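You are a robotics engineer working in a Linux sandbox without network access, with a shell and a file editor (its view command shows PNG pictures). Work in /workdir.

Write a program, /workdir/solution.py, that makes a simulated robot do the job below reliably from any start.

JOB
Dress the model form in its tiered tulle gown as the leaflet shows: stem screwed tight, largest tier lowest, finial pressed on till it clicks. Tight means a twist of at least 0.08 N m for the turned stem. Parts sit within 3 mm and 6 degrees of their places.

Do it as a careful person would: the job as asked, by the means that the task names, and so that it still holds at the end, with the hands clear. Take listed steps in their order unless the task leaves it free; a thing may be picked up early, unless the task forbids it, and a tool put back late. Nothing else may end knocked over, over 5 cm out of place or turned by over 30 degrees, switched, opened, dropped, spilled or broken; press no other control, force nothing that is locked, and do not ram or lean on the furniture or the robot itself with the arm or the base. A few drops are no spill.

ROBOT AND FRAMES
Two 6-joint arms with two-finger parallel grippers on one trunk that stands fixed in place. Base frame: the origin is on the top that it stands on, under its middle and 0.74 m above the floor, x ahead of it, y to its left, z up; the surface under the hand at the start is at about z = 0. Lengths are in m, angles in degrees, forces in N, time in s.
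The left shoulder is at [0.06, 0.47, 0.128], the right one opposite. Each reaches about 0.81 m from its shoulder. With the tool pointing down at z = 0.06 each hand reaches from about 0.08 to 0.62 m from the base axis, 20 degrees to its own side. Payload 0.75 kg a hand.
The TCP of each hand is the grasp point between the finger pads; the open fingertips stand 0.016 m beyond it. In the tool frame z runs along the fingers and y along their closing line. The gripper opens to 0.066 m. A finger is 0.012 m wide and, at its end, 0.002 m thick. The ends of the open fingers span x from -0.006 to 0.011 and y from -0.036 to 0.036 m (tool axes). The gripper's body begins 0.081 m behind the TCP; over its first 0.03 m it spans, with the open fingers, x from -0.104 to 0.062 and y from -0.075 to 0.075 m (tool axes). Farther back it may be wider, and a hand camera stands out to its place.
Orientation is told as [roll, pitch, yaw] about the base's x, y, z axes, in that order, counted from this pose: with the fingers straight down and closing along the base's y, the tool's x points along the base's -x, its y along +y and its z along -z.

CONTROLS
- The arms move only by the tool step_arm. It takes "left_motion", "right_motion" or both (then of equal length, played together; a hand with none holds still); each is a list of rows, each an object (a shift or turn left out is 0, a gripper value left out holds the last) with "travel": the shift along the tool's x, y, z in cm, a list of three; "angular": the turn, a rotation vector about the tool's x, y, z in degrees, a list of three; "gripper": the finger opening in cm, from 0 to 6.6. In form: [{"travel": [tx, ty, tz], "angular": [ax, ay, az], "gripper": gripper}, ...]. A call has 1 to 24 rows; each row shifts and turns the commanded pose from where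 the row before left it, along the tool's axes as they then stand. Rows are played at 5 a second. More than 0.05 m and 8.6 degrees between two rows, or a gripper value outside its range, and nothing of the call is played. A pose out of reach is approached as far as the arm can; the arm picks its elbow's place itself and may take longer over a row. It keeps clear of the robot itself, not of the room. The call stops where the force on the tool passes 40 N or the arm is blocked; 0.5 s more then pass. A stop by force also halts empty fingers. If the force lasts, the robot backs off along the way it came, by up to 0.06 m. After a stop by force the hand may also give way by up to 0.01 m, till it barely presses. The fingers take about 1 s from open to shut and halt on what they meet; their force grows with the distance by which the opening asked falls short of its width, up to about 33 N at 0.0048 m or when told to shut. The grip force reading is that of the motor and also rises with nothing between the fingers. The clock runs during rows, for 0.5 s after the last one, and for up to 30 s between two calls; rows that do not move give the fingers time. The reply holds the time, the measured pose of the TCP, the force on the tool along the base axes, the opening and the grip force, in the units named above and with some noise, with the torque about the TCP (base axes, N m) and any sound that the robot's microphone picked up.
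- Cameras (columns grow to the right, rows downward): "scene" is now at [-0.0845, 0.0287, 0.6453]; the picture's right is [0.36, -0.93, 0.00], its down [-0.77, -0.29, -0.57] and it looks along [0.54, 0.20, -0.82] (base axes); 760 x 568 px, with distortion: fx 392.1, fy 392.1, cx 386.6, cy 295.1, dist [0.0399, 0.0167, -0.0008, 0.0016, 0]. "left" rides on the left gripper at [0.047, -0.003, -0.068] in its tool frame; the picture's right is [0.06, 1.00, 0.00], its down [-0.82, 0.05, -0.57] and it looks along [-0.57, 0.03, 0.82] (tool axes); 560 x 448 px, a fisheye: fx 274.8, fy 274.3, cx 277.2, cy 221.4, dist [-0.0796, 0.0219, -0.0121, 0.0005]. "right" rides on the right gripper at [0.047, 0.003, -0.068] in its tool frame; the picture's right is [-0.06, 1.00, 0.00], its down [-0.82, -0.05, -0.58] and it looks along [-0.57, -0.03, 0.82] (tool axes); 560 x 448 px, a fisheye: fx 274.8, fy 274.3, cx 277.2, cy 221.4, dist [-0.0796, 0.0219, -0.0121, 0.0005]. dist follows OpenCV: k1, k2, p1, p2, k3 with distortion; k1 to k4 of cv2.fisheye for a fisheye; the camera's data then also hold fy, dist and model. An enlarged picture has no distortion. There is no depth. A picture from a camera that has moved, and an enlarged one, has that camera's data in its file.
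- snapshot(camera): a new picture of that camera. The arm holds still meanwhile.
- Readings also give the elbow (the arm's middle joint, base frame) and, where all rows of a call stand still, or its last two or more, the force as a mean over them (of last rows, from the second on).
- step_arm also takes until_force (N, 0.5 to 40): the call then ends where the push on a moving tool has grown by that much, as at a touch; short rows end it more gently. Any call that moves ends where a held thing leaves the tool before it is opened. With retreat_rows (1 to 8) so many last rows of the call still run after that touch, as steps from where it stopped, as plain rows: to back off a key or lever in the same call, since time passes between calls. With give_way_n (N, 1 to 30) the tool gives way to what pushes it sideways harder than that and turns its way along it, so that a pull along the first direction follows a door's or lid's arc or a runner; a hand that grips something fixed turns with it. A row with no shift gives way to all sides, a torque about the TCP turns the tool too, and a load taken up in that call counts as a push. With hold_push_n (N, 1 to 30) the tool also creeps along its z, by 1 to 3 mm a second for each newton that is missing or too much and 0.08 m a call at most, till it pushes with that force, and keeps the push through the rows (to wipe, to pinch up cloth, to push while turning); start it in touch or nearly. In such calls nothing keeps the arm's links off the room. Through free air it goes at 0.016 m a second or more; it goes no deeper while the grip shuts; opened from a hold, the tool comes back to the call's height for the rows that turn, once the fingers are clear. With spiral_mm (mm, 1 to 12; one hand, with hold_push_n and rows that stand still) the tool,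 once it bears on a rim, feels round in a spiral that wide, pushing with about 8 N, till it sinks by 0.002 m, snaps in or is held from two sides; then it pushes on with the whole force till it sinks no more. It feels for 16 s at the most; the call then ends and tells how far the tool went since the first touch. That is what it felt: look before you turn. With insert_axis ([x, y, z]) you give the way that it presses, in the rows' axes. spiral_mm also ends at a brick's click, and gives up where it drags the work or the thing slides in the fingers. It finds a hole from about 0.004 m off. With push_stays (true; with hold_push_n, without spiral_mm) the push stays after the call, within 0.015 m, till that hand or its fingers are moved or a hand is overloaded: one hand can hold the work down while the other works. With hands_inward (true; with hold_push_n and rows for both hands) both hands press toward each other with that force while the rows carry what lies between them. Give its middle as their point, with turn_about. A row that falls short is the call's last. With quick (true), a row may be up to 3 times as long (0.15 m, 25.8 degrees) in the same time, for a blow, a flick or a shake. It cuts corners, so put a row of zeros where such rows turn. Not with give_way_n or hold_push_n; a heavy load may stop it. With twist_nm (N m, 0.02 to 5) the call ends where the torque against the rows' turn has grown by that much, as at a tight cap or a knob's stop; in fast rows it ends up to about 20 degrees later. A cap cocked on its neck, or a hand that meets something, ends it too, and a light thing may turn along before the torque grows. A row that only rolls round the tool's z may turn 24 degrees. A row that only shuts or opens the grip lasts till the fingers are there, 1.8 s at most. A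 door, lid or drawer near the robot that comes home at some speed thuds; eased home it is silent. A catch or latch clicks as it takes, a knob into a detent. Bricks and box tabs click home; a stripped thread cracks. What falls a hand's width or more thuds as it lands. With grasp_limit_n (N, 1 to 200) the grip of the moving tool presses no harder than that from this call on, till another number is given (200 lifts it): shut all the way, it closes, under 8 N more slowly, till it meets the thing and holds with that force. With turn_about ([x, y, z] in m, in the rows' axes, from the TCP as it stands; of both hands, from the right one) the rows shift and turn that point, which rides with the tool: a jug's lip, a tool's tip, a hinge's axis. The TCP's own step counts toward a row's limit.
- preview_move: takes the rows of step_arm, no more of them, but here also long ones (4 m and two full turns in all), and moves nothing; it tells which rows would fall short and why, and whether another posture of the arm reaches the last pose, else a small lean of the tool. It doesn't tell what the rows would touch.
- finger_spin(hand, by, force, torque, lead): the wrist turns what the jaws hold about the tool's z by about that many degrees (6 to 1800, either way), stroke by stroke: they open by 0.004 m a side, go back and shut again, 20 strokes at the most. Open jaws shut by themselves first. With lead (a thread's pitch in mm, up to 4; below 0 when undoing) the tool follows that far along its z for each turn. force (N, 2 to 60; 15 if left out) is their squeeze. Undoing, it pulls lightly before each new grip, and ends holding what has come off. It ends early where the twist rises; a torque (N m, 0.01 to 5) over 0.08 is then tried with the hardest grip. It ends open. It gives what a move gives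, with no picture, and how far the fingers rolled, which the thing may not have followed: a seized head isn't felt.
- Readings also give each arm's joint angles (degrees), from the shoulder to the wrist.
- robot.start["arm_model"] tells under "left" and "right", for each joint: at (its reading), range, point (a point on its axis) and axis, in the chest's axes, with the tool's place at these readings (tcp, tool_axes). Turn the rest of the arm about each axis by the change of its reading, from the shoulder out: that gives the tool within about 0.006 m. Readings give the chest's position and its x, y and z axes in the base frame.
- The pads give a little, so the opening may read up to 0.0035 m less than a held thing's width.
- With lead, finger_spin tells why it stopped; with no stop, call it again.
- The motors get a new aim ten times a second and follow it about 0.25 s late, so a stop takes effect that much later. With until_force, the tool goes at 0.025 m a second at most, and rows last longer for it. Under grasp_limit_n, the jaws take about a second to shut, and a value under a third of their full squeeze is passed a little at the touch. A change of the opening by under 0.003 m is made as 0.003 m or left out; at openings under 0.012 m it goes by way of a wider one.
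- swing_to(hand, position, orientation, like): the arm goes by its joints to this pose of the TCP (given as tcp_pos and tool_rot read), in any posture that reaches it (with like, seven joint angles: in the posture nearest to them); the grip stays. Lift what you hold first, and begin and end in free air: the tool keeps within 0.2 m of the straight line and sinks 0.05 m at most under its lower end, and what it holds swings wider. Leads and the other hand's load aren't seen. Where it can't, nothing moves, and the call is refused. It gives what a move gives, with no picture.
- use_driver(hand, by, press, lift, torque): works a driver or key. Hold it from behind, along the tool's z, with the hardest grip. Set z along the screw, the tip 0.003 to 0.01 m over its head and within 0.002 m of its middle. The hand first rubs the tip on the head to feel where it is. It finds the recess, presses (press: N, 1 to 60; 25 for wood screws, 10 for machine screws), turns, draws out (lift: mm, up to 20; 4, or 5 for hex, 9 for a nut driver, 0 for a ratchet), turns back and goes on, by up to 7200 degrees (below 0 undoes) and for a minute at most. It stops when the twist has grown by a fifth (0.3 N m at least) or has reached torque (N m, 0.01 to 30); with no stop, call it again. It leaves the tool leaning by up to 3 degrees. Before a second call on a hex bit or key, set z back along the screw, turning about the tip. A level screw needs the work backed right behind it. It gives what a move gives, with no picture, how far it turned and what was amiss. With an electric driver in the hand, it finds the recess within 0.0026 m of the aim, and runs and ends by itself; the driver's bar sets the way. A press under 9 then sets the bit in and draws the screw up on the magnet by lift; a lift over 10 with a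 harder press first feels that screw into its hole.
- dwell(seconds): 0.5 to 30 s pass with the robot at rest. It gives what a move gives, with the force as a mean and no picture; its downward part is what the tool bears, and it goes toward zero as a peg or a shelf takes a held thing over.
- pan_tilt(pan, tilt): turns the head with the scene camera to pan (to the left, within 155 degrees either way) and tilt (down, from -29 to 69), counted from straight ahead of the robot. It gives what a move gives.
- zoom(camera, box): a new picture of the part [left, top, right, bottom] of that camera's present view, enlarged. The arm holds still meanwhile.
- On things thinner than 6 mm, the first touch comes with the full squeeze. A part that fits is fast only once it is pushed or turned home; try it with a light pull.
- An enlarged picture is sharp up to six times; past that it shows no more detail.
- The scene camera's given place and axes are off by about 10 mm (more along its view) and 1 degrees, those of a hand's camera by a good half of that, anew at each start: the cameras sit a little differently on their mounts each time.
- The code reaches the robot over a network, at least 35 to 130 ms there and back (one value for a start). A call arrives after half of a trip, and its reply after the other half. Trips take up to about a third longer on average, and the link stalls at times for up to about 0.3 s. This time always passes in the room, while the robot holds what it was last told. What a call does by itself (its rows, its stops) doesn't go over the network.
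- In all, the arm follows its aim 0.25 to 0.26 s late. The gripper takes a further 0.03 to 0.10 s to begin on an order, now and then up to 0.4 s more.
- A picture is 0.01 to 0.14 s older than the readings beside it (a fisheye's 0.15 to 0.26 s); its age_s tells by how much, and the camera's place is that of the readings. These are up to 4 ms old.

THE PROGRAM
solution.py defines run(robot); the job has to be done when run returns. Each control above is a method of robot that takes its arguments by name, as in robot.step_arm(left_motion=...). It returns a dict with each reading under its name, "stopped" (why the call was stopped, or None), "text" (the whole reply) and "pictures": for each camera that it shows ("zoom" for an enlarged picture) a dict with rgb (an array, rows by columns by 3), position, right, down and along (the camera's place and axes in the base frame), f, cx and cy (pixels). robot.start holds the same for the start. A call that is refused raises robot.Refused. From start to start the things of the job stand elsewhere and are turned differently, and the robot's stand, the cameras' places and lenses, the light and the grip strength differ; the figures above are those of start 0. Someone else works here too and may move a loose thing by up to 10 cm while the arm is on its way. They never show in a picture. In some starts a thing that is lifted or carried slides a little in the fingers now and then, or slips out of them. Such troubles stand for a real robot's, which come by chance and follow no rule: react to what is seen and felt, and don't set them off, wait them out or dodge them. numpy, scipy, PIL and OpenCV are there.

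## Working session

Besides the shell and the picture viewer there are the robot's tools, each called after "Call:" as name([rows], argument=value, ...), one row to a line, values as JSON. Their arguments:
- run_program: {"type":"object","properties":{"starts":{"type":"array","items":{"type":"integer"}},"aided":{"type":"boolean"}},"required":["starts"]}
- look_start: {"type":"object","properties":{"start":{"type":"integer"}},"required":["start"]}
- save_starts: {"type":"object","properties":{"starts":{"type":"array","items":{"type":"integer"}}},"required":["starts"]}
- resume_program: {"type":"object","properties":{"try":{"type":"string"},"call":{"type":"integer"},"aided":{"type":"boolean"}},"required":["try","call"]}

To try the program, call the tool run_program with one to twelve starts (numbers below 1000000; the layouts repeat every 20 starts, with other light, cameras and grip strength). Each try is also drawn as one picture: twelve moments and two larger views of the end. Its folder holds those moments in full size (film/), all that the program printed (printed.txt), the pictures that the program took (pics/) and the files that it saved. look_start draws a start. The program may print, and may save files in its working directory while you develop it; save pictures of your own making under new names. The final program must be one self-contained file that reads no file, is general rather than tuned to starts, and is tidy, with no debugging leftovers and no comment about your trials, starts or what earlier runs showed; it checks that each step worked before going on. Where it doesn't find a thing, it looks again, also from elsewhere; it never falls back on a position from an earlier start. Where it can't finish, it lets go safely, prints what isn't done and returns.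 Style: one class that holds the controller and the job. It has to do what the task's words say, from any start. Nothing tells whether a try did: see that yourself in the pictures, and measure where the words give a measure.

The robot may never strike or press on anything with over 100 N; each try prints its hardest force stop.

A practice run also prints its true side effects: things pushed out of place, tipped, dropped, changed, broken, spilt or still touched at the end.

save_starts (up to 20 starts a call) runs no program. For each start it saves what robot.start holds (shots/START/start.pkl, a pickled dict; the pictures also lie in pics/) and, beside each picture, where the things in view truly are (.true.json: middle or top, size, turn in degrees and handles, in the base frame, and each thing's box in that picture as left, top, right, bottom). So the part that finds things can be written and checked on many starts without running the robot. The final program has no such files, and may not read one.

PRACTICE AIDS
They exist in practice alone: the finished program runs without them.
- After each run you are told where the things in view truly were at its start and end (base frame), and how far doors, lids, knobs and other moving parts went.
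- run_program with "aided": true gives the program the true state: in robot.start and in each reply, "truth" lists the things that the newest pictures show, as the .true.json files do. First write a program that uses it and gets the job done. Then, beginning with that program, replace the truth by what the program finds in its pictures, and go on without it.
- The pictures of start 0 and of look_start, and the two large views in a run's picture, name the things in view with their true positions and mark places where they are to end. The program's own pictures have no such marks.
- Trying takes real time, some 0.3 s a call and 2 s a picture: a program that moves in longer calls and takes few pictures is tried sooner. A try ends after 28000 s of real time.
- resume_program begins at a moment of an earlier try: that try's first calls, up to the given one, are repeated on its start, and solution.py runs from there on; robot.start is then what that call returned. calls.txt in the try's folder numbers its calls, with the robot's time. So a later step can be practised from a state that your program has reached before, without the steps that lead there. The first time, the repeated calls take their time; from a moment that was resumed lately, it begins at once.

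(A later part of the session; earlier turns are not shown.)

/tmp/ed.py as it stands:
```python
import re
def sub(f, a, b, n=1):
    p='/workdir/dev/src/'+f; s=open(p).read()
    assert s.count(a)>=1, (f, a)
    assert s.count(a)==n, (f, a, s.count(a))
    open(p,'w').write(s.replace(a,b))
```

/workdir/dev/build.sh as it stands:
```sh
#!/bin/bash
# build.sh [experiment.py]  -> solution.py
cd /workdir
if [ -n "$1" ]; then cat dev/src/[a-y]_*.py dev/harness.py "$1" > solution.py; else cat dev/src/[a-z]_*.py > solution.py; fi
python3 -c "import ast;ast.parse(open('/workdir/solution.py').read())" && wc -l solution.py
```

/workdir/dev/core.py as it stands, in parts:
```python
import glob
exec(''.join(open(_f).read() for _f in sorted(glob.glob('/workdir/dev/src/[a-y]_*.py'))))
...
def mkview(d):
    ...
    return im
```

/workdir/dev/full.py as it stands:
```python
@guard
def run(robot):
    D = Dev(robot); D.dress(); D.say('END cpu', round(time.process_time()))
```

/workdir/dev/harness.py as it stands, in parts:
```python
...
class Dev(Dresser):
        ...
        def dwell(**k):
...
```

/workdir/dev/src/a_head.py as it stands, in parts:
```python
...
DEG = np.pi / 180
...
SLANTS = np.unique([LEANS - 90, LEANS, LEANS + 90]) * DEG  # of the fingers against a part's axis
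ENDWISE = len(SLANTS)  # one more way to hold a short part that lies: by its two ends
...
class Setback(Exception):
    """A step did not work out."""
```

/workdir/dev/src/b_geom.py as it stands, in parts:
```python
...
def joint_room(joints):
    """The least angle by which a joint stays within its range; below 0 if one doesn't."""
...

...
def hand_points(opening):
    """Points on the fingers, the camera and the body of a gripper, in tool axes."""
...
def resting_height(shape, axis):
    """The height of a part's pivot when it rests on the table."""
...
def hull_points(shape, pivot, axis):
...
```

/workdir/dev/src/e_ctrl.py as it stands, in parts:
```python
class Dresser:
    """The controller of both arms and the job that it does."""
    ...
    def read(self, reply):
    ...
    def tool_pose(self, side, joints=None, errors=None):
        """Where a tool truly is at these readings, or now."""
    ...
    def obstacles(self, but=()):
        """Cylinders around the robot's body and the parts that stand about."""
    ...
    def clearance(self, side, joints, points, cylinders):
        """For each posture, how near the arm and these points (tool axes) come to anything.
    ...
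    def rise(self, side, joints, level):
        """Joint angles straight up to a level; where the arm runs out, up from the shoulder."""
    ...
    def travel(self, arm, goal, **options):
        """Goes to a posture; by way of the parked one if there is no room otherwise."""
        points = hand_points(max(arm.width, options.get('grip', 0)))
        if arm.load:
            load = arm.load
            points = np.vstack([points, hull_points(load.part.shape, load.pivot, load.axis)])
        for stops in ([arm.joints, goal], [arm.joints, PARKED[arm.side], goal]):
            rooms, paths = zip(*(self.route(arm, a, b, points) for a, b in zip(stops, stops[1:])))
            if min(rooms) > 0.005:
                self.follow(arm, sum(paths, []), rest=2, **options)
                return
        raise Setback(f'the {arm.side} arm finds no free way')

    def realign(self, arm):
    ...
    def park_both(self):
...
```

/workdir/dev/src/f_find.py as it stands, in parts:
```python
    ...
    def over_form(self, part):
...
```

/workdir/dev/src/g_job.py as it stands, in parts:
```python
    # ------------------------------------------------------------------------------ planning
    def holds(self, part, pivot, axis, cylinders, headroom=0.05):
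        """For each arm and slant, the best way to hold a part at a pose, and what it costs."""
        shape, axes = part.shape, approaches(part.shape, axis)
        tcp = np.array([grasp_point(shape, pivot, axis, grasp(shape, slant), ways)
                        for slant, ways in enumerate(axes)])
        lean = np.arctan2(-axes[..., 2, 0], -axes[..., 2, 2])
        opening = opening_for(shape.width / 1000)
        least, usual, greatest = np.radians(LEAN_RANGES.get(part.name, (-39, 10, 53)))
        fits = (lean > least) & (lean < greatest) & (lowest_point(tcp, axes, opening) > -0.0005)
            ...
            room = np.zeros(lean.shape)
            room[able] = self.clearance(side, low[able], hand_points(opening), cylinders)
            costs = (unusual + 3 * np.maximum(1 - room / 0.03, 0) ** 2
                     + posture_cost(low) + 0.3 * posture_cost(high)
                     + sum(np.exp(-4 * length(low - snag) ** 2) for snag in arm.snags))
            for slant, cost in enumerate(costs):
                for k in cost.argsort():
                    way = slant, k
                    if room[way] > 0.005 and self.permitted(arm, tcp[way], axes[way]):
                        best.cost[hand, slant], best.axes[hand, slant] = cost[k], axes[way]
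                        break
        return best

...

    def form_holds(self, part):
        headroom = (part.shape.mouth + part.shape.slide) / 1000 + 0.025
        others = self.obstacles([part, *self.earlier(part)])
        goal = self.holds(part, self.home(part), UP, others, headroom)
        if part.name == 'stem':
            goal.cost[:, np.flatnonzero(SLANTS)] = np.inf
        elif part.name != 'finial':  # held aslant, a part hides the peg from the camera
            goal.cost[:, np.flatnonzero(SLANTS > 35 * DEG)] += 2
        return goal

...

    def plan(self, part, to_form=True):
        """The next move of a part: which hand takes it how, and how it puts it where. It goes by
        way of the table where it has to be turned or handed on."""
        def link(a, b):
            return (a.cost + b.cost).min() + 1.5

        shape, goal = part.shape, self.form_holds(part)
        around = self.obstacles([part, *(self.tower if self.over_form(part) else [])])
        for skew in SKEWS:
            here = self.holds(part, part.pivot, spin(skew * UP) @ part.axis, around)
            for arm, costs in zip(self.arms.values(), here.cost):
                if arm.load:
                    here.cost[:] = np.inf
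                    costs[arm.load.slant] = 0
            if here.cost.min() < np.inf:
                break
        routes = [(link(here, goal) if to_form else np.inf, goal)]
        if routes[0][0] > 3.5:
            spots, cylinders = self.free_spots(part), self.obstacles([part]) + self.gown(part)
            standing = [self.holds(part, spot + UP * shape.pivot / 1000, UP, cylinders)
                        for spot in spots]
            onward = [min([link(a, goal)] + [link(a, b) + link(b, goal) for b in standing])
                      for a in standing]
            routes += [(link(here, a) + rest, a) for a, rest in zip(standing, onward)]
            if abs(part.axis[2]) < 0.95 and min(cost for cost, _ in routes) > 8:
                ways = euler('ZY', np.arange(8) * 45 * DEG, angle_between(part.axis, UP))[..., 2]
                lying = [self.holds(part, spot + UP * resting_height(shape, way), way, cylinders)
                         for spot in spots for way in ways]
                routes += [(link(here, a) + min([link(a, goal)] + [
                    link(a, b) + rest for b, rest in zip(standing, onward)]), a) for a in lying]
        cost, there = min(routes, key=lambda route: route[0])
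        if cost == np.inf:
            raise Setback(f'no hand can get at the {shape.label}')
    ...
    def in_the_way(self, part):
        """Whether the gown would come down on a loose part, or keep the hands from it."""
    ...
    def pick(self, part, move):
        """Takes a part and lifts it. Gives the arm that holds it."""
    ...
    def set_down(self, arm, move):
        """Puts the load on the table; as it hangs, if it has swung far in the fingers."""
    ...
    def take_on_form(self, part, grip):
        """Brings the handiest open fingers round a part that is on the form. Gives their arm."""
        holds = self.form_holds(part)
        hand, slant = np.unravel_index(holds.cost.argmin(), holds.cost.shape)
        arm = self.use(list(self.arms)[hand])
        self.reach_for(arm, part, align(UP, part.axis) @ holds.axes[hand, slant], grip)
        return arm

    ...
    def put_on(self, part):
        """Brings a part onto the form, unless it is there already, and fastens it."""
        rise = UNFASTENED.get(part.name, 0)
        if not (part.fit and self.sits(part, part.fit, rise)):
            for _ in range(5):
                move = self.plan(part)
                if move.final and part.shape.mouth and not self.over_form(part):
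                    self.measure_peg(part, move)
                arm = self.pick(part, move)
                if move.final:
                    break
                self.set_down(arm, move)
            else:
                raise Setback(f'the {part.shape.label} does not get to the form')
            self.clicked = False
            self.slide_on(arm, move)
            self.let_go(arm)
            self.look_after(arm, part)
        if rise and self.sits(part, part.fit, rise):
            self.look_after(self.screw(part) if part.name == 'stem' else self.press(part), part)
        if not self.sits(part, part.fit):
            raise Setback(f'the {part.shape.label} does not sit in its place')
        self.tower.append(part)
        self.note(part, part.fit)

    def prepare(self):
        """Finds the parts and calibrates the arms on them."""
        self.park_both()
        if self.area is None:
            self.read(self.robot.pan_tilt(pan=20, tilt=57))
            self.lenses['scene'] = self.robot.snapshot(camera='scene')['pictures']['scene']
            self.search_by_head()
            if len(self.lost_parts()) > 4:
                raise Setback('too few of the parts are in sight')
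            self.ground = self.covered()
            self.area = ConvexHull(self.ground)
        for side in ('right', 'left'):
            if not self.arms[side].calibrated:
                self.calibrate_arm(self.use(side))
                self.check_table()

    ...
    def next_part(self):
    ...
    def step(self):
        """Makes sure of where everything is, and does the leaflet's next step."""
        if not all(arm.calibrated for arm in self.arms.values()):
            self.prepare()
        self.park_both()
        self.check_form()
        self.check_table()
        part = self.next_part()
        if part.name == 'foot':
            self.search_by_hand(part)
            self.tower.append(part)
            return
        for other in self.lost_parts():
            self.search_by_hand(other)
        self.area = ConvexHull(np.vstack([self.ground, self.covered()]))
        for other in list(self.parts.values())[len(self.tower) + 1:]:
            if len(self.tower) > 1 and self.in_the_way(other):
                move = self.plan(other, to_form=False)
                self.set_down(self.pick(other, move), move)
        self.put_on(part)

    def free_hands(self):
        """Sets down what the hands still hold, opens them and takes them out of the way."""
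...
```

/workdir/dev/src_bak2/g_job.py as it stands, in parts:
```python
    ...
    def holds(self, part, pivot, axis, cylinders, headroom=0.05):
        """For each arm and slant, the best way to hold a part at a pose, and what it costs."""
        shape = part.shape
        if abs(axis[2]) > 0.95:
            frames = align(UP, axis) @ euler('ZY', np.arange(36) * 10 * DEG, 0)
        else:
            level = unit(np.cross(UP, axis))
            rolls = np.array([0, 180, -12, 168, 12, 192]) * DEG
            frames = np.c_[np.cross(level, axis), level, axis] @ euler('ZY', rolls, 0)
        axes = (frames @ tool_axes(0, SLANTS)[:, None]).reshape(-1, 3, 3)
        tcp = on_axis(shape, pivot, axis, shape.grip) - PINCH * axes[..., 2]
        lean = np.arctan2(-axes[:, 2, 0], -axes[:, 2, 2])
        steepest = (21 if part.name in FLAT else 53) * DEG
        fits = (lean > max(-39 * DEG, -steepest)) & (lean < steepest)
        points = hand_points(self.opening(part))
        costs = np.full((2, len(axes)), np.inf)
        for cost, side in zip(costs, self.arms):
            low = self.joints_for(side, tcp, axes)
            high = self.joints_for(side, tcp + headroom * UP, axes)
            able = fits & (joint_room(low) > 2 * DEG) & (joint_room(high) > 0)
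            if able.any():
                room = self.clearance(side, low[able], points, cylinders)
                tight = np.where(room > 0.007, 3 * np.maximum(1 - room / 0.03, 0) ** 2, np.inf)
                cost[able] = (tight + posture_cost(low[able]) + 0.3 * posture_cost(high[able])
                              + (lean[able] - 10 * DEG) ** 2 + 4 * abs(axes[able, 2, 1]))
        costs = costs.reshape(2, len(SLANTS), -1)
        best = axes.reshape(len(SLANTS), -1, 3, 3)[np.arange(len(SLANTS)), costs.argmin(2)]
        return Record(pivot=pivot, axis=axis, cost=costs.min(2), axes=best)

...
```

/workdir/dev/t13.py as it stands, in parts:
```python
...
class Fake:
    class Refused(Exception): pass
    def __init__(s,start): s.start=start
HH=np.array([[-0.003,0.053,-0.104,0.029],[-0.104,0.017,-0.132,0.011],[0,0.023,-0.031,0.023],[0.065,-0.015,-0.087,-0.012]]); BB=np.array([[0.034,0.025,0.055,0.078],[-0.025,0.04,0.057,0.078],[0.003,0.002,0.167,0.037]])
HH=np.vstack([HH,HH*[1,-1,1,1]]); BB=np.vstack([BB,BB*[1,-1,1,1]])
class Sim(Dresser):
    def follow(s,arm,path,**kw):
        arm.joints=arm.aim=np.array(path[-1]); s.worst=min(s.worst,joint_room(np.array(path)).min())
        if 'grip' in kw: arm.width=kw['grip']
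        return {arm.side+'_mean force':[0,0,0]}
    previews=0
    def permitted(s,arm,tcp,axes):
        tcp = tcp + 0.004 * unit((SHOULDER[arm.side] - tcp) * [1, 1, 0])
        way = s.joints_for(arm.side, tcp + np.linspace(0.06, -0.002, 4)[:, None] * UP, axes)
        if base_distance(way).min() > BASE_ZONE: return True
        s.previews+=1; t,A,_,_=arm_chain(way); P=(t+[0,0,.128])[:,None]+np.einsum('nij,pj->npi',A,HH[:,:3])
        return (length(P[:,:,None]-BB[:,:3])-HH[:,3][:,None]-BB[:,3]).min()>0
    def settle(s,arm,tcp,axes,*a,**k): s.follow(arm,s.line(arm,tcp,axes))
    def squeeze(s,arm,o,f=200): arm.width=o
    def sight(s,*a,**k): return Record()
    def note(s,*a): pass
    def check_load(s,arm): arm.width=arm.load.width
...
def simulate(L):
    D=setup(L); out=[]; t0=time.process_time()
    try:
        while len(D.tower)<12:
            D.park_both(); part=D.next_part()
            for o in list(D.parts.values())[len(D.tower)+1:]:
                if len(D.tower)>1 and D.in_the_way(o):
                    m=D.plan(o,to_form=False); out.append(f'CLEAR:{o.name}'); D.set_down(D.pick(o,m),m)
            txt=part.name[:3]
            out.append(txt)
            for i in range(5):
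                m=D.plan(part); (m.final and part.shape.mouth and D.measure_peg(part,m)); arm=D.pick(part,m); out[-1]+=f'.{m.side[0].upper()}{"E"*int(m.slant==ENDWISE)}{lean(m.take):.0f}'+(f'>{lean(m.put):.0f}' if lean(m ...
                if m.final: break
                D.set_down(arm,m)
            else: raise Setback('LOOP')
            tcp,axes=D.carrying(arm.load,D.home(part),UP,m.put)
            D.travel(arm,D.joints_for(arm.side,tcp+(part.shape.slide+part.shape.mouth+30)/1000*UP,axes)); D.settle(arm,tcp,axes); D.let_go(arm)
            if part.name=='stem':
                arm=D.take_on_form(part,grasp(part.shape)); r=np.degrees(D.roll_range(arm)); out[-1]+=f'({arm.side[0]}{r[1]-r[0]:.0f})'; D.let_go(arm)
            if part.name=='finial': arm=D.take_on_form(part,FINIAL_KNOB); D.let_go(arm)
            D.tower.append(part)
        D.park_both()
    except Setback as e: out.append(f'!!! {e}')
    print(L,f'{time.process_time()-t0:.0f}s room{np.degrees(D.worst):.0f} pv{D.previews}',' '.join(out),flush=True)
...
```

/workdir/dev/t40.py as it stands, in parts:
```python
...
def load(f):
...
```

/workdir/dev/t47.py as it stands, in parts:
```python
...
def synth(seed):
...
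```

View /workdir/view/m.png

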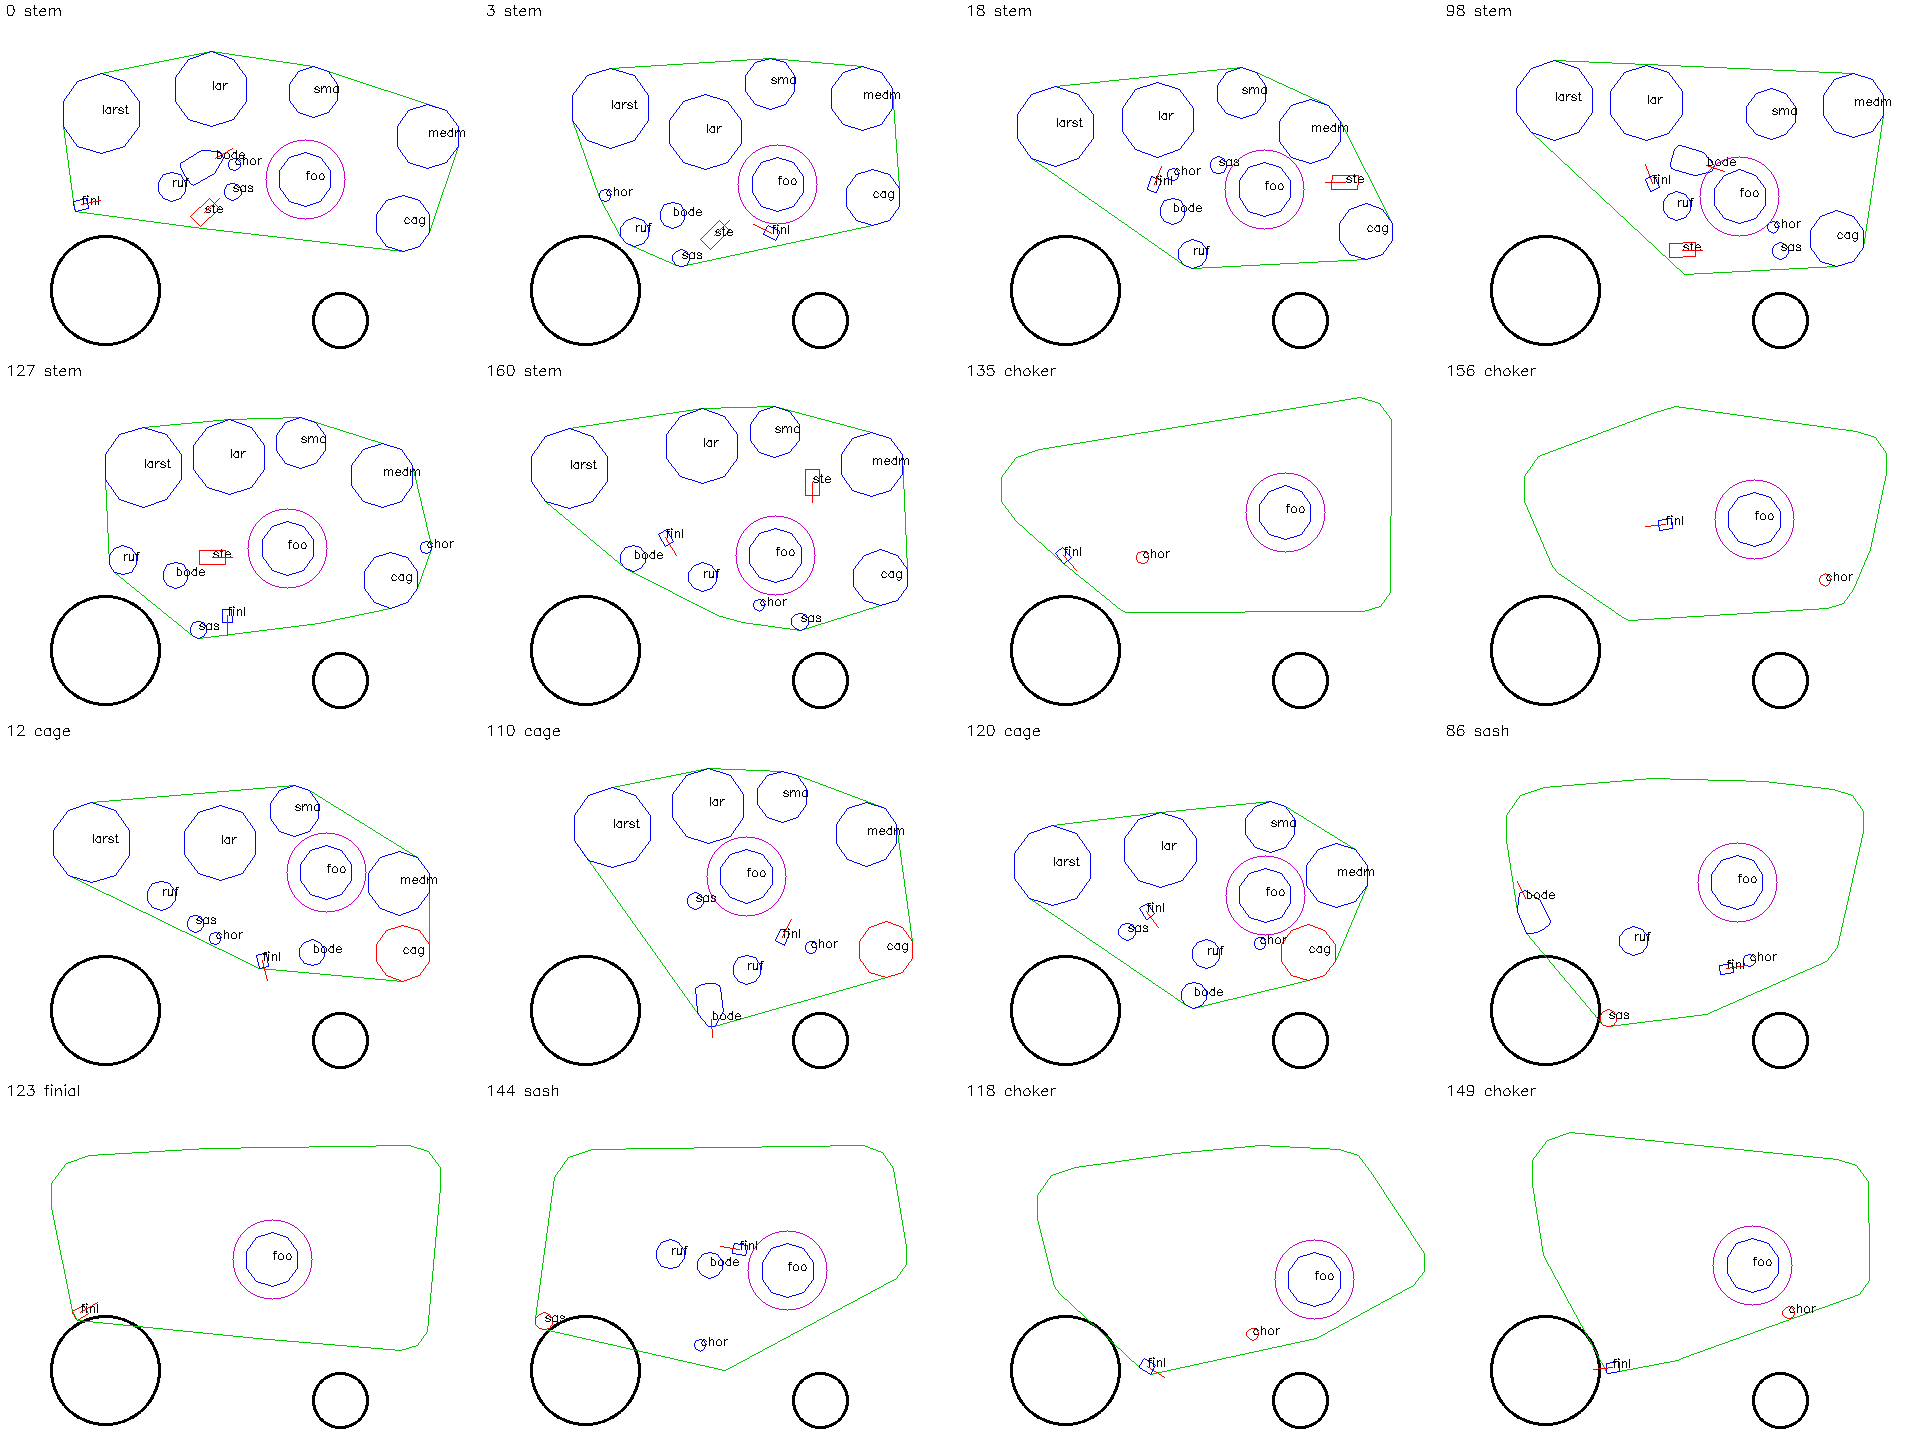

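```bash
cd /workdir/dev; cat > t49.py <<'E'
from t47 import *
import builtins
def mymin(x,*a,**k):
    if 'key' in k and isinstance(x,list) and len(x) and isinstance(x[0],tuple) and hasattr(x[0][1],'cost'):
        print('   routes',len(x),'direct',round(x[0][0],2),'goal',np.round(x[0][1].cost.min(1),2),[(round(c,1),(r.pivot[:2]*100).round().tolist(),'s' if r.axis[2]>.9 else int(np.degrees(np.arctan2(r.axis[1],r.axis[0])))) for c,r in sorted(x,key=lambda r:r[0])[:3]],'spots',sum(r.axis[2]>.9 for c,r in x)-1)
    return builtins.min(x,*a,**k)
import core; core.min=mymin
L=int(sys.argv[1]); simulate(L)
E
for s in 0 3 127 160; do python3 t49.py $s | cut -c1-220 | tail -6 | head -4; echo; done; for s in 135 156 118; do python3 t49.py $s | cut -c1-220 | tail -4 | head -3; echo; done
```

```text
   routes 91 direct inf goal [0.03  inf] [(np.float64(11.5), [21.0, 27.0], -45), (np.float64(11.6), [21.0, 27.0], 45), (np.float64(11.6), [21.0, 27.0], -90)] spots 10
   routes 91 direct inf goal [0.03  inf] [(np.float64(11.4), [21.0, 27.0], -45), (np.float64(11.7), [21.0, 27.0], -90), (np.float64(11.8), [29.0, -9.0], 0)] spots 10
   routes 91 direct inf goal [0.03  inf] [(np.float64(11.4), [21.0, 27.0], -45), (np.float64(11.7), [21.0, 27.0], -90), (np.float64(11.8), [29.0, -9.0], 0)] spots 10
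   routes 91 direct inf goal [0.03  inf] [(np.float64(11.4), [21.0, 27.0], -45), (np.float64(11.7), [21.0, 27.0], -90), (np.float64(11.8), [29.0, -9.0], 0)] spots 10

   routes 91 direct inf goal [0.03  inf] [(np.float64(10.8), [17.0, 21.0], -45), (np.float64(11.5), [41.0, 3.0], -135), (np.float64(11.9), [41.0, 3.0], 180)] spots 10
   routes 91 direct inf goal [0.03  inf] [(np.float64(10.5), [17.0, 21.0], -45), (np.float64(11.3), [41.0, 3.0], -135), (np.float64(12.0), [41.0, 3.0], 180)] spots 10
   routes 91 direct inf goal [0.03  inf] [(np.float64(10.5), [17.0, 21.0], -45), (np.float64(11.3), [41.0, 3.0], -135), (np.float64(12.0), [41.0, 3.0], 180)] spots 10
   routes 91 direct inf goal [0.03  inf] [(np.float64(10.5), [17.0, 21.0], -45), (np.float64(11.3), [41.0, 3.0], -135), (np.float64(12.0), [41.0, 3.0], 180)] spots 10

   routes 91 direct inf goal [0.03  inf] [(np.float64(10.9), [24.0, 25.0], -90), (np.float64(11.0), [24.0, 25.0], -135), (np.float64(11.0), [30.0, 28.0], -90)] spots 10
   routes 91 direct inf goal [0.03  inf] [(np.float64(10.3), [24.0, 25.0], -90), (np.float64(10.4), [30.0, 28.0], -90), (np.float64(10.5), [12.0, 16.0], -45)] spots 10
   routes 91 direct inf goal [0.03  inf] [(np.float64(10.3), [24.0, 25.0], -90), (np.float64(10.4), [30.0, 28.0], -90), (np.float64(10.5), [12.0, 16.0], -45)] spots 10
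   routes 91 direct inf goal [0.03  inf] [(np.float64(10.3), [24.0, 25.0], -90), (np.float64(10.4), [30.0, 28.0], -90), (np.float64(10.5), [12.0, 16.0], -45)] spots 10

   routes 91 direct inf goal [0.03  inf] [(np.float64(10.8), [39.0, 2.0], 180), (np.float64(11.0), [30.0, -6.0], 135), (np.float64(11.1), [32.0, -14.0], 89)] spots 10
   routes 91 direct inf goal [0.03  inf] [(np.float64(9.7), [39.0, 2.0], 180), (np.float64(9.8), [30.0, -6.0], 135), (np.float64(9.9), [30.0, -6.0], 45)] spots 10
   routes 91 direct inf goal [0.03  inf] [(np.float64(9.7), [39.0, 2.0], 180), (np.float64(9.8), [30.0, -6.0], 135), (np.float64(9.9), [30.0, -6.0], 45)] spots 10
   routes 91 direct inf goal [0.03  inf] [(np.float64(9.7), [39.0, 2.0], 180), (np.float64(9.8), [30.0, -6.0], 135), (np.float64(9.9), [30.0, -6.0], 45)] spots 10

   routes 11 direct inf goal [1.22 1.56] [(np.float64(5.3), [24.0, 32.0], 's'), (np.float64(5.3), [30.0, 32.0], 's'), (np.float64(5.3), [27.0, 37.0], 's')] spots 10
   routes 11 direct inf goal [1.22 1.56] [(np.float64(5.3), [24.0, 32.0], 's'), (np.float64(5.3), [30.0, 32.0], 's'), (np.float64(5.3), [27.0, 37.0], 's')] spots 10
   routes 11 direct inf goal [1.22 1.56] [(np.float64(5.3), [24.0, 32.0], 's'), (np.float64(5.3), [30.0, 32.0], 's'), (np.float64(5.3), [27.0, 37.0], 's')] spots 10

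   routes 11 direct 4.59 goal [0.34 1.68] [(np.float64(4.4), [20.0, -9.0], 's'), (np.float64(4.6), [32.0, 5.0], 's'), (np.float64(5.0), [18.0, 25.0], 's')] spots 10
   routes 11 direct 4.59 goal [0.34 1.68] [(np.float64(4.4), [20.0, -9.0], 's'), (np.float64(4.6), [32.0, 5.0], 's'), (np.float64(5.0), [18.0, 25.0], 's')] spots 10
   routes 11 direct 4.59 goal [0.34 1.68] [(np.float64(4.4), [20.0, -9.0], 's'), (np.float64(4.6), [32.0, 5.0], 's'), (np.float64(5.0), [18.0, 25.0], 's')] spots 10

   routes 1 direct 1.64 goal [0.1 0. ] [(np.float64(1.6), [24.0, -3.0], 's')] spots 0
   routes 1 direct 3.25 goal [1.36 0.06] [(np.float64(3.3), [24.0, -3.0], 's')] spots 0
   routes 1 direct 2.25 goal [1.34 0.04] [(np.float64(2.3), [24.0, -3.0], 's')] spots 0
```

```bash
cd /workdir/dev; cat > t50.py <<'E'
from t47 import *
D=synth(3); part=D.parts['stem']
m=D.plan(part); D.set_down(D.pick(part,m),m); print(m.pivot,m.axis,part.pivot*1000,part.axis)
for pv in (m.pivot,part.pivot):
    h=D.holds(part,pv,part.axis,D.obstacles([part])); print([(int(np.degrees(SLANTS[k])) if k<ENDWISE else 'E',round(c,1)) for k,c in enumerate(h.cost[0].tolist()) if c<np.inf])
E
python3 t50.py
```

```text
[0.17  0.21  0.013] [ 0.707 -0.707  0.   ] [170.    210.     11.933] [ 0.707 -0.707  0.   ]
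[(-110, 2.4), (-100, 1.9), (-90, 1.9), (-80, 2.0), (-70, 2.3), (-59, 2.8), (-50, 3.7), (52, 2.8), (59, 1.1), (70, 0.3), (80, 0.2), (90, 0.3), (100, 0.5), (110, 0.7), (119, 2.3), ('E', 2.3)]
[(-110, 2.5), (-100, 1.9), (-90, 1.9), (-80, 2.0), (-70, 2.4), (-59, 2.9), (-50, 3.9), (59, 1.1), (70, 0.3), (80, 0.2), (90, 0.3), (100, 0.5), (110, 0.7), (119, 2.6), ('E', 2.3)]
```

```bash
cd /workdir/dev; python3 - <<'E'
exec(open('/tmp/ed.py').read())
sub('g_job.py', 'def holds(self, part, pivot, axis, cylinders, headroom=0.05):', 'def holds(self, part, pivot, axis, cylinders, headroom=0.05, spare=0.006):')
sub('g_job.py', 'if room[way] > 0.005 and', 'if room[way] > spare and')
sub('g_job.py', '@ part.axis, around)', '@ part.axis, around, spare=0.003)')
sub('g_job.py', '''    def plan(self, part, to_form=True):
        """The next move of a part: which hand takes it how, and how it puts it where. It goes by
        way of the table where it has to be turned or handed on."""''', '''    def plan(self, part, to_form=True, detours=0):
        """The next move of a part: which hand takes it how, and how it puts it where. It goes by
        way of the table where it has to be turned or handed on, less readily after detours."""''')
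sub('g_job.py', 'if routes[0][0] > 3.5:', 'if routes[0][0] > 3.5 + 2 * detours:')
sub('g_job.py', 'for cost, _ in routes) > 8:', 'for cost, _ in routes) > 8 + 3 * detours:')
sub('g_job.py', '''            for _ in range(5):
                move = self.plan(part)
''', '''            for detours in range(5):
                move = self.plan(part, detours=detours)
''')
s=open('t13.py').read()
s=s.replace("m=D.plan(part); (m.final","m=D.plan(part,detours=i); (m.final")
open('t13.py','w').write(s)
E
python3 t47.py '[0,3,18,98,127,160,135,156]' | cut -c1-200; cat > t44.py <<'E'
from t47 import *
old=Sim.travel
def travel(s,arm,goal,**k):
    try: return old(s,arm,goal,**k)
    except Setback:
        print(arm.side,'load',bool(arm.load),np.degrees(arm.joints).round(),np.degrees(goal).round(),s.tool_pose(arm.side)[0],s.tool_pose(arm.side,goal)[0],s.parts['foot'].pivot)
        pts=hand_points(arm.width)
        if arm.load: pts=np.vstack([pts,hull_points(arm.load.part.shape,arm.load.pivot,arm.load.axis)])
        for level in (.2,.34,.46):
            up, down = s.rise(arm.side, arm.joints, level), s.rise(arm.side, goal, level)
            across=np.linspace(up[-1],down[-1],12)
            print(level,[ (1000*s.clearance(arm.side,leg,pts,s.obstacles())).round().astype(int).tolist() for leg in (up,across,down)])
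        raise
Sim.travel=travel
for L in eval(sys.argv[1]): simulate(L)
E
python3 t44.py '[118,149,154]' | cut -c1-330
```

```text
0 6s room-8 pv185 ste.L-10.L-38>52.L0(l280) cag.L20 lar.L10 lar.L10 med.R30 sma.L10 sas.L20 bod.L28>-50 ruf.L10 cho.L-20 fin.L-38>52
3 7s room-2 pv108 ste.L-0.L-38>52.L0(l280) CLEAR:finial cag.L20 lar.L10 lar.L10 med.R30 sma.L20 sas.L-0 bod.L10 ruf.L-0 cho.L-0 fin.L-38>52
18 3s room-1 pv180 ste.R0.R-38>52.L-0(l280) !!! no hand can get at the medium tier
98 8s room-2 pv25 ste.L0.L-38>52.L0(l280) CLEAR:bodice CLEAR:choker cag.R20 lar.L10 lar.L10 med.R30 sma.L10 sas.L-20 bod.L-28>80 ruf.L-30 cho.L0 fin.L-38>52
127 7s room-2 pv132 ste.L-38>52.L0(l280) cag.L10 lar.L10 lar.L10 med.L30 sma.L10 sas.L-0 bod.L10 ruf.L-0 cho.R-0.L0 fin.L-10.L-38>52
160 8s room-1 pv8 ste.L10.R-38>52.L0(l280) CLEAR:sash CLEAR:choker cag.L20 lar.L10 lar.L10 med.R30 sma.L30 sas.L-0 bod.L10 ruf.L-0 cho.L0 fin.L-0.L-38>52
135 6s room-2 pv66 ste.L0.L52>-38.L0(l280) CLEAR:choker cag.R20 lar.L10 lar.L10 med.R20 sma.L10 sas.L-20 bod.L20 ruf.L-30 cho.L0.L0.L0.L0.L0 !!! LOOP
156 6s room-3 pv57 ste.L0.L52>-38.L0(l280) CLEAR:small CLEAR:bodice cag.L10 lar.L10 lar.L10 med.R30 sma.L10 sas.L-0 bod.L20 ruf.L10 cho.R-0.L-10 fin.L-38>52
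right load False [ -3. -20. 105.   0.  95.   0.] [ 80.  42.  57.   7.  73. -41.] [ 0.312 -0.483  0.256] [0.133 0.093 0.068] [ 0.241 -0.029  0.016]
0.2 [[69], [69, 71, 71, 70, 68, 64, 60, 54, 13, -5, 17, 21], [27, 31, 30, 30, 31, 32, 27, 21]]
0.34 [[69, 69, 70, 70, 70], [70, 71, 71, 71, 70, 68, 66, 64, 61, 58, 17, -44], [27, 31, 30, 30, 31, 32, 27, 21, 15, 7, -2, -9, -21, -30, -44]]
0.46 [[69, 69, 70, 70, 70, 71, 71, 71, 71, 70, 70], [70, 70, 71, 71, 71, 71, 70, 70, 69, 68, 35, 15], [27, 31, 30, 30, 31, 32, 27, 21, 15, 7, -2, -9, -21, -30, -44, -44, -52, -34, -20, -4, 15]]
118 6s room-0 pv158 ste.L10.L-38>52.L0(r280) CLEAR:sash cag.R10 lar.L10 lar.L10 med.R20 sma.L30 sas.L10 bod.L20 ruf.L-30 cho !!! the right arm finds no free way
left load False [  8. -25. 105.   0. 100.   0.] [-80.  38.  65.   8.  84.  49.] [0.28  0.501 0.277] [ 0.172 -0.019  0.068] [0.269 0.054 0.016]
0.2 [[67], [67, 69, 71, 71, 69, 66, 61, 54, 27, -15, 8, 14], [14, 14, 14, 14, 14, 14, 14, 14]]
0.34 [[67, 67, 68, 68], [68, 70, 71, 71, 70, 69, 67, 65, 61, 57, 30, -29], [14, 14, 14, 14, 14, 14, 14, 14, 8, 1, -8, -17, -26, -32, -29]]
0.46 [[67, 67, 68, 68, 69, 70, 70, 69, 68, 67], [67, 68, 70, 70, 71, 71, 71, 70, 69, 68, 66, 36], [14, 14, 14, 14, 14, 14, 14, 14, 8, 1, -8, -17, -26, -32, -29, -21, -12, 0, 10, 23, 36]]
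149 4s room-2 pv35 ste.L52>-38.L0(l280) CLEAR:sash cag.R20 lar.L10 lar.L10 med.R20 sma.L-0 sas.L0 bod.L10 ruf.L10 cho !!! the left arm finds no free way
left load False [  8. -25. 105.   0. 100.   0.] [-79.  39.  62.   8.  85.  50.] [0.28  0.501 0.277] [ 0.183 -0.023  0.068] [0.263 0.073 0.016]
0.2 [[67], [67, 69, 71, 71, 69, 66, 62, 56, 19, -16, 19, 19], [25, 25, 25, 24, 25, 25, 25, 19]]
0.34 [[67, 67, 68, 68], [68, 70, 71, 71, 71, 70, 68, 66, 63, 59, 37, -20], [25, 25, 25, 24, 25, 25, 25, 19, 12, 4, -5, -14, -21, -24, -20]]
0.46 [[67, 67, 68, 68, 69, 70, 70, 69, 68, 67], [67, 68, 69, 70, 71, 71, 71, 70, 70, 69, 68, 43], [25, 25, 25, 24, 25, 25, 25, 19, 12, 4, -5, -14, -21, -24, -20, -14, -5, 6, 17, 29, 43]]
154 5s room-1 pv76 ste.L0.L52>-38.L0(l280) cag.R20 lar.L10 lar.L10 med.R30 sma.L10 sas.L-20 bod.L-0 ruf.L10 cho !!! the left arm finds no free way
```

```bash
cd /workdir/dev; python3 - <<'E'
exec(open('/tmp/ed.py').read())
sub('e_ctrl.py', """        raise Setback(f'the {arm.side} arm finds no free way')
""", """        arm.snags.append(goal)
        raise Setback(f'the {arm.side} arm finds no free way')
""")
sub('g_job.py', """        for other in list(self.parts.values())[len(self.tower) + 1:]:
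            if len(self.tower) > 1 and self.in_the_way(other):
                move = self.plan(other, to_form=False)
                self.set_down(self.pick(other, move), move)
        self.put_on(part)
""", """        for other in list(self.parts.values())[len(self.tower) + 1:]:
            if len(self.tower) > 1 and self.in_the_way(other):
                self.put_aside(other)
        self.put_on(part)
""")
sub('g_job.py', """    def prepare(self):
""", """    def put_aside(self, part):
        \"\"\"Moves a part away from the form, if there is room for it yet.\"\"\"
        try:
            move = self.plan(part, to_form=False)
        except Setback:
            return
        self.set_down(self.pick(part, move), move)

    def prepare(self):
""")
s=open('t13.py').read()
s=s.replace("m=D.plan(o,to_form=False); out.append(f'CLEAR:{o.name}'); D.set_down(D.pick(o,m),m)","p0=o.pivot; D.put_aside(o); out.append(('CLEAR:' if o.pivot is not p0 else 'STUCK:')+o.name)")
s=s.replace("    def note(s,*a): pass","    def note(s,part,fit):\n        if part.pivot[2]<.105 and not s.over_form(part): part.pivot=np.r_[part.pivot[:2],resting_height(part.shape,part.axis)-0.0003]")
s=s.replace("""    try:
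        while len(D.tower)<12:
            D.park_both()""","""    for tries in range(8):
      try:
        if tries: D.free_hands()
        while len(D.tower)<12:
            D.park_both()""")
s=s.replace("""        D.park_both()
    except Setback as e: out.append(f'!!! {e}')""","""        D.park_both(); break
      except Setback as e: out.append(f'({e})')
    else: out.append('!!!')""")
s=s.replace("    def __init__(s,start): s.start=start","    def __init__(s,start): s.start=start\n    def dwell(s,**k): return None")
s=s.replace("    previews=0\n","    previews=0\n    def read(s,r): return r and Dresser.read(s,r)\n")
open('t13.py','w').write(s)
E
export OMP_NUM_THREADS=1; (python3 t47.py '[118,149,154,135]' > /tmp/a.txt &); python3 t47.py '[12,18,110,120]' | cut -c1-400; sleep 25; cut -c1-600 /tmp/a.txt
```

```text
12 6s room-1 pv0 ste.L-38>52.L-0(l280) STUCK:medium cag.L20 CLEAR:medium lar.L10 lar.L10 med.R20 sma.L20 sas.L10 bod.L20 ruf.L-30 cho.L-30 fin.L-0.L-38>52
18 7s room-1 pv181 ste.R0.R-38>52.L-0(l280) STUCK:medium cag.L20 CLEAR:medium lar.L10 lar.L10 med.L20 sma.L-0 sas.L-20 bod.L10 ruf.L-0 cho.L10 fin.L-38>52
110 12s room-2 pv115 ste.L0.L-38>52.L0(l280) STUCK:large cag.L20 CLEAR:large lar.L10 lar.L10 med.L30 sma.L10 sas.L30 bod.L12.L-38>70.L20 ruf.L-0 cho.L-0 fin.L10.L-38>52
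120 3s room-2 pv37 ste.L52>-38.L0(l280) STUCK:medium STUCK:small CLEAR:choker cag.L10 STUCK:medium STUCK:small lar.L10 lar.L10 med.R30 sma.L-0 sas.L-0 bod.L10 ruf.L10 cho.L10 fin.L-38>52
118 9s room-0 pv335 ste.L10.L-38>52.L0(r280) CLEAR:sash cag.R10 lar.L10 lar.L10 med.R20 sma.L30 sas.L10 bod.L20 ruf.L-30 cho (the right arm finds no free way) cho (the right arm finds no free way) cho (the right arm finds no free way) cho (the right arm finds no free way) cho.L-30 fin.L-0.L-38>52
149 7s room-2 pv192 ste.L52>-38.L0(l280) CLEAR:sash cag.R20 lar.L10 lar.L10 med.R20 sma.L-0 sas.L10 bod.L10 ruf.L10 cho (the left arm finds no free way) cho.L-20 fin.L-10.L-38>52
154 9s room-2 pv300 ste.L0.L52>-38.L0(l280) cag.R20 lar.L10 lar.L10 med.R30 sma.L10 sas.L-20 bod.L-0 ruf.L10 cho (the left arm finds no free way) cho (the left arm finds no free way) cho.L-20 fin.L-0.L-38>52
135 7s room-9 pv176 ste.L0.L52>-38.L0(l280) CLEAR:choker cag.R20 lar.L10 lar.L10 med.R20 sma.L10 sas.L-20 bod.L20 ruf.L-30 cho.L-30 fin.L-10.L-38>52
```

```bash
cd /workdir/dev; cat > t51.py <<'E'
from t47 import *
old=Sim.follow
def follow(s,arm,path,**k):
    P=np.array(path); r=joint_room(P)
    if r.min()<-3*DEG:
        i=r.argmin(); print(arm.side,arm.load and arm.load.part.name,s.next_part().name,i,len(P),np.degrees(r.min()).round(),np.degrees(arm.joints).round(),np.degrees(P[i]).round(),np.degrees(P[-1]).round(),sys._getframe(1).f_code.co_name,sys._getframe(2).f_code.co_name)
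    return old(s,arm,path,**k)
Sim.follow=follow
for L in eval(sys.argv[1]): simulate(L)
E
export OMP_NUM_THREADS=1; python3 t51.py '[0,135]' | cut -c1-260; (timeout 500 python3 t51.py 'range(200,260)' > /tmp/a.txt &) ; timeout 500 python3 t13.py 'range(20)' | cut -c1-200
```

```text
left choker choker 15 18 -8.0 [-35.  14. 112. -22.  62. -63.] [-70.  23.  35.  22. 118.  90.] [-70.  29.  35.  22. 118.  90.] travel simulate
0 5s room-8 pv185 ste.L-10.L-38>52.L0(l280) cag.L20 lar.L10 lar.L10 med.R30 sma.L10 sas.L20 bod.L28>-50 ruf.L10 cho.L-20 fin.L-38>52
left None finial 1 2 -9.0 [-57.  -2.  90.  -3.  40.   4.] [-58.  30.  25.  -1. 105.   2.] [-58.  30.  25.  -1. 105.   2.] travel reach_for
135 7s room-9 pv176 ste.L0.L52>-38.L0(l280) CLEAR:choker cag.R20 lar.L10 lar.L10 med.R20 sma.L10 sas.L-20 bod.L20 ruf.L-30 cho.L-30 fin.L-10.L-38>52
0 8s room-2 pv264 ste.L-10.L-38>52.L0(l280) cag.L20 lar.L10 lar.L10 med.L30 sma.L10 sas.L10 bod.L10 ruf.L-0 cho.L-0 fin.L-10.L-38>52
1 7s room-2 pv143 ste.L-38>52.L0(l280) cag.L-0 lar.L10 lar.L10 med.R30 sma.L-0 sas.L20 bod.L20 ruf.L-0 cho.L-20 fin.L-0.L-38>52
2 7s room-0 pv306 ste.L-0.L52>-38.L0(l280) CLEAR:choker cag.L20 lar.L10 lar.L10 med.R20.L10 sma.L10 sas.L-20 bod.L10 ruf.L-10 cho.L0 fin.L0.L-38>52
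3 6s room-1 pv74 ste.L20.R52>-38.L0(l280) CLEAR:choker cag.R20 lar.L10 lar.L10 med.R30 sma.L10 sas.L-0 bod.L10 ruf.L10 cho.L0 fin.L10.L-38>52
4 3s room-1 pv37 ste.L-38>52.L0(l280) cag.L10 lar.L10 lar.L10 med.R30 sma.L10 sas.L10 bod.L20 ruf.L10 cho.L10 fin.L-38>52
5 5s room-1 pv266 ste.L0.L52>-38.L0(l280) cag.L10 lar.L10 lar.L10 med.R20.L10 sma.L20 sas.L10 bod.L10 ruf.L-0 cho.L-0 fin.L-38>52
6 7s room-2 pv364 ste.L10.R-38>52.L0(l280) cag.R20 lar.L10 lar.L10 med.R30 sma.L-0 sas.L-10 bod.L10 ruf.L10 cho.L10 fin.L-20.L-38>52
7 6s room-2 pv409 ste.L-10.L-38>52.L0(r280) cag.R10 lar.L10 lar.L10 med.R10 sma.L20 sas.L10 bod.L20 ruf.L-30 cho.L-30 fin.L-0.L-38>52
8 6s room-2 pv598 ste.L-10.L-38>52.L-0(l280) cag.L-10 lar.L10 lar.L10 med.L20 sma.L10 sas.L-0 bod.L-0 ruf.L-10 cho.L-30 fin.L-0.L-38>52
9 7s room-2 pv91 ste.L52>-38.L0(l280) cag.L10 lar.L10 lar.L10 med.R20 sma.L10 sas.L10 bod.L20 ruf.L-30 cho.R-30 fin.L-10.L-38>52
10 7s room-1 pv110 ste.L-20.L-38>52.L0(l280) cag.L20 lar.L10 lar.L10 med.L30 sma.L-0 sas.L10 bod.L10 ruf.L10 cho.L-0 fin.L-0.L-38>52
11 6s room-2 pv170 ste.L-38>52.L0(l280) CLEAR:small cag.L10 lar.L10 lar.L10 med.L20 sma.L10 sas.L20 bod.L10 ruf.L-10 cho.L-0 fin.L-10.L-38>52
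12 6s room-1 pv109 ste.L52>-38.L0(r280) cag.L10 lar.L10 lar.L10 med.R20 sma.L10 sas.L-20 bod.L8.L-32>80 ruf.L-30 cho.L-30 fin.L-38>52
13 2s room-2 pv73 ste.L-38>52.L0(l280) cag.L20 lar.L10 lar.L10 med.R30 sma.L10 sas.L-0 bod.L10 ruf.L-10 cho.L-20 fin.L-38>52
14 5s room-2 pv287 ste.L-0.R-38>52.L0(l280) CLEAR:small cag.L10 lar.L10 lar.L10 med.L30 sma.L10 sas.L-0 bod.L10 ruf.L-20 cho.L10 fin.L-38>52
15 6s room-1 pv53 ste.L20.L52>-38.L0(l280) cag.L10 lar.L10 lar.L10 med.R30 sma.L-0 sas.L10 bod.L10 ruf.L10 cho.L-30 fin.L10.L-38>52
16 7s room-2 pv279 ste.LE-10>10.L52>-38.L0(l280) CLEAR:small cag.L20 lar.L10 lar.L10 med.R30 sma.L10 sas.L-0 bod.L10 ruf.L10 cho.L-20 fin.L-0.L-38>52
17 5s room-4 pv228 ste.L52>-38.L0(l280) CLEAR:choker cag.L20 lar.L10 lar.L10 med.R20 sma.L-0 sas.L-0 bod.L10 ruf.L10 cho.L10 fin.L-10.L-38>52
18 6s room0 pv45 ste.L0.L52>-38.L0(l280) cag.L20 lar.L10 lar.L10 med.R30 sma.L-0 sas.L-0 bod.L20 ruf.L10 cho.L10 fin.L-0.L-38>52
19 5s room-1 pv250 ste.L-0.L-38>52.L-0(l280) CLEAR:small cag.R20 lar.L10 lar.L10 med.R30 sma.L10 sas.L10 bod.L10 ruf.L10 cho.L-10 fin.L-38>52
```

```bash
cd /workdir/dev; python3 - <<'E'
exec(open('/tmp/ed.py').read())
sub('g_job.py', """    def form_holds(self, part):
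        headroom = (part.shape.mouth + part.shape.slide) / 1000 + 0.025
""", """    def form_holds(self, part, headroom):
""")
sub('g_job.py', """        shape, goal = part.shape, self.form_holds(part)
""", """        shape = part.shape
        goal = self.form_holds(part, (shape.mouth + shape.slide) / 1000 + 0.025)
""")
sub('g_job.py', """        holds = self.form_holds(part)
""", """        holds = self.form_holds(part, 0.075)
        if holds.cost.min() == np.inf:
            raise Setback(f'no hand can get at the {part.shape.label} on the form')
""")
E
sleep 200; grep -c . /tmp/a.txt; grep -E '!!!|\(the|\(no|LOOP|travel|settle' /tmp/a.txt | cut -c1-330; python3 t51.py '[135]' | cut -c1-260; ./build.sh dev/full.py
```

```text
62
207 9s room-1 pv243 ste.R0.R-38>52.L0(l280) CLEAR:finial cag.L20 lar.L10 lar.L10 med.R20.L10 sma.L20 sas.L-0 bod.L10 ruf.L-0 cho (the left arm finds no free way) cho (the left arm finds no free way) cho (the left arm finds no free way) cho.R-10.L-20 fin.L-38>52
left None finial 1 2 -4.0 [-64. -11. 100.   5.  39.  -6.] [-63.  26.  30.   1. 114.  -2.] [-63.  26.  30.   1. 114.  -2.] travel reach_for
220 14s room-2 pv224 ste.L52>-38.L0(l280) cag.L10 lar.L10 lar.L10 med.L20 sma.L20 sas.L20 bod.R29>-50 (the right arm finds no free way) (the right arm finds no free way) (the right arm finds no free way) (the right arm finds no free way) (the right arm finds no free way) (the right arm finds no free way) (the right arm finds no 
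left None finial 1 2 -5.0 [-60.  -3.  91.  -0.  40.   0.] [-60.  28.  29.  -0. 103.   0.] [-60.  28.  29.  -0. 103.   0.] travel reach_for
243 7s room-1 pv352 ste.L0.L52>-38.L0(l280) cag.R20 lar.L10 lar.L10 med.R30 sma.R30 sas.L10 bod.L-0 ruf.L-20 (the left arm finds no free way) (the left arm finds no free way) ruf.L10 cho.L-0 fin.L-10.L-38>52
135 6s room-2 pv176 ste.L0.L52>-38.L0(l280) CLEAR:choker cag.R20 lar.L10 lar.L10 med.R20 sma.L10 sas.L-20 bod.L20 ruf.L-30 cho.L-30 fin.L-10.L-38>52
1871 solution.py
```

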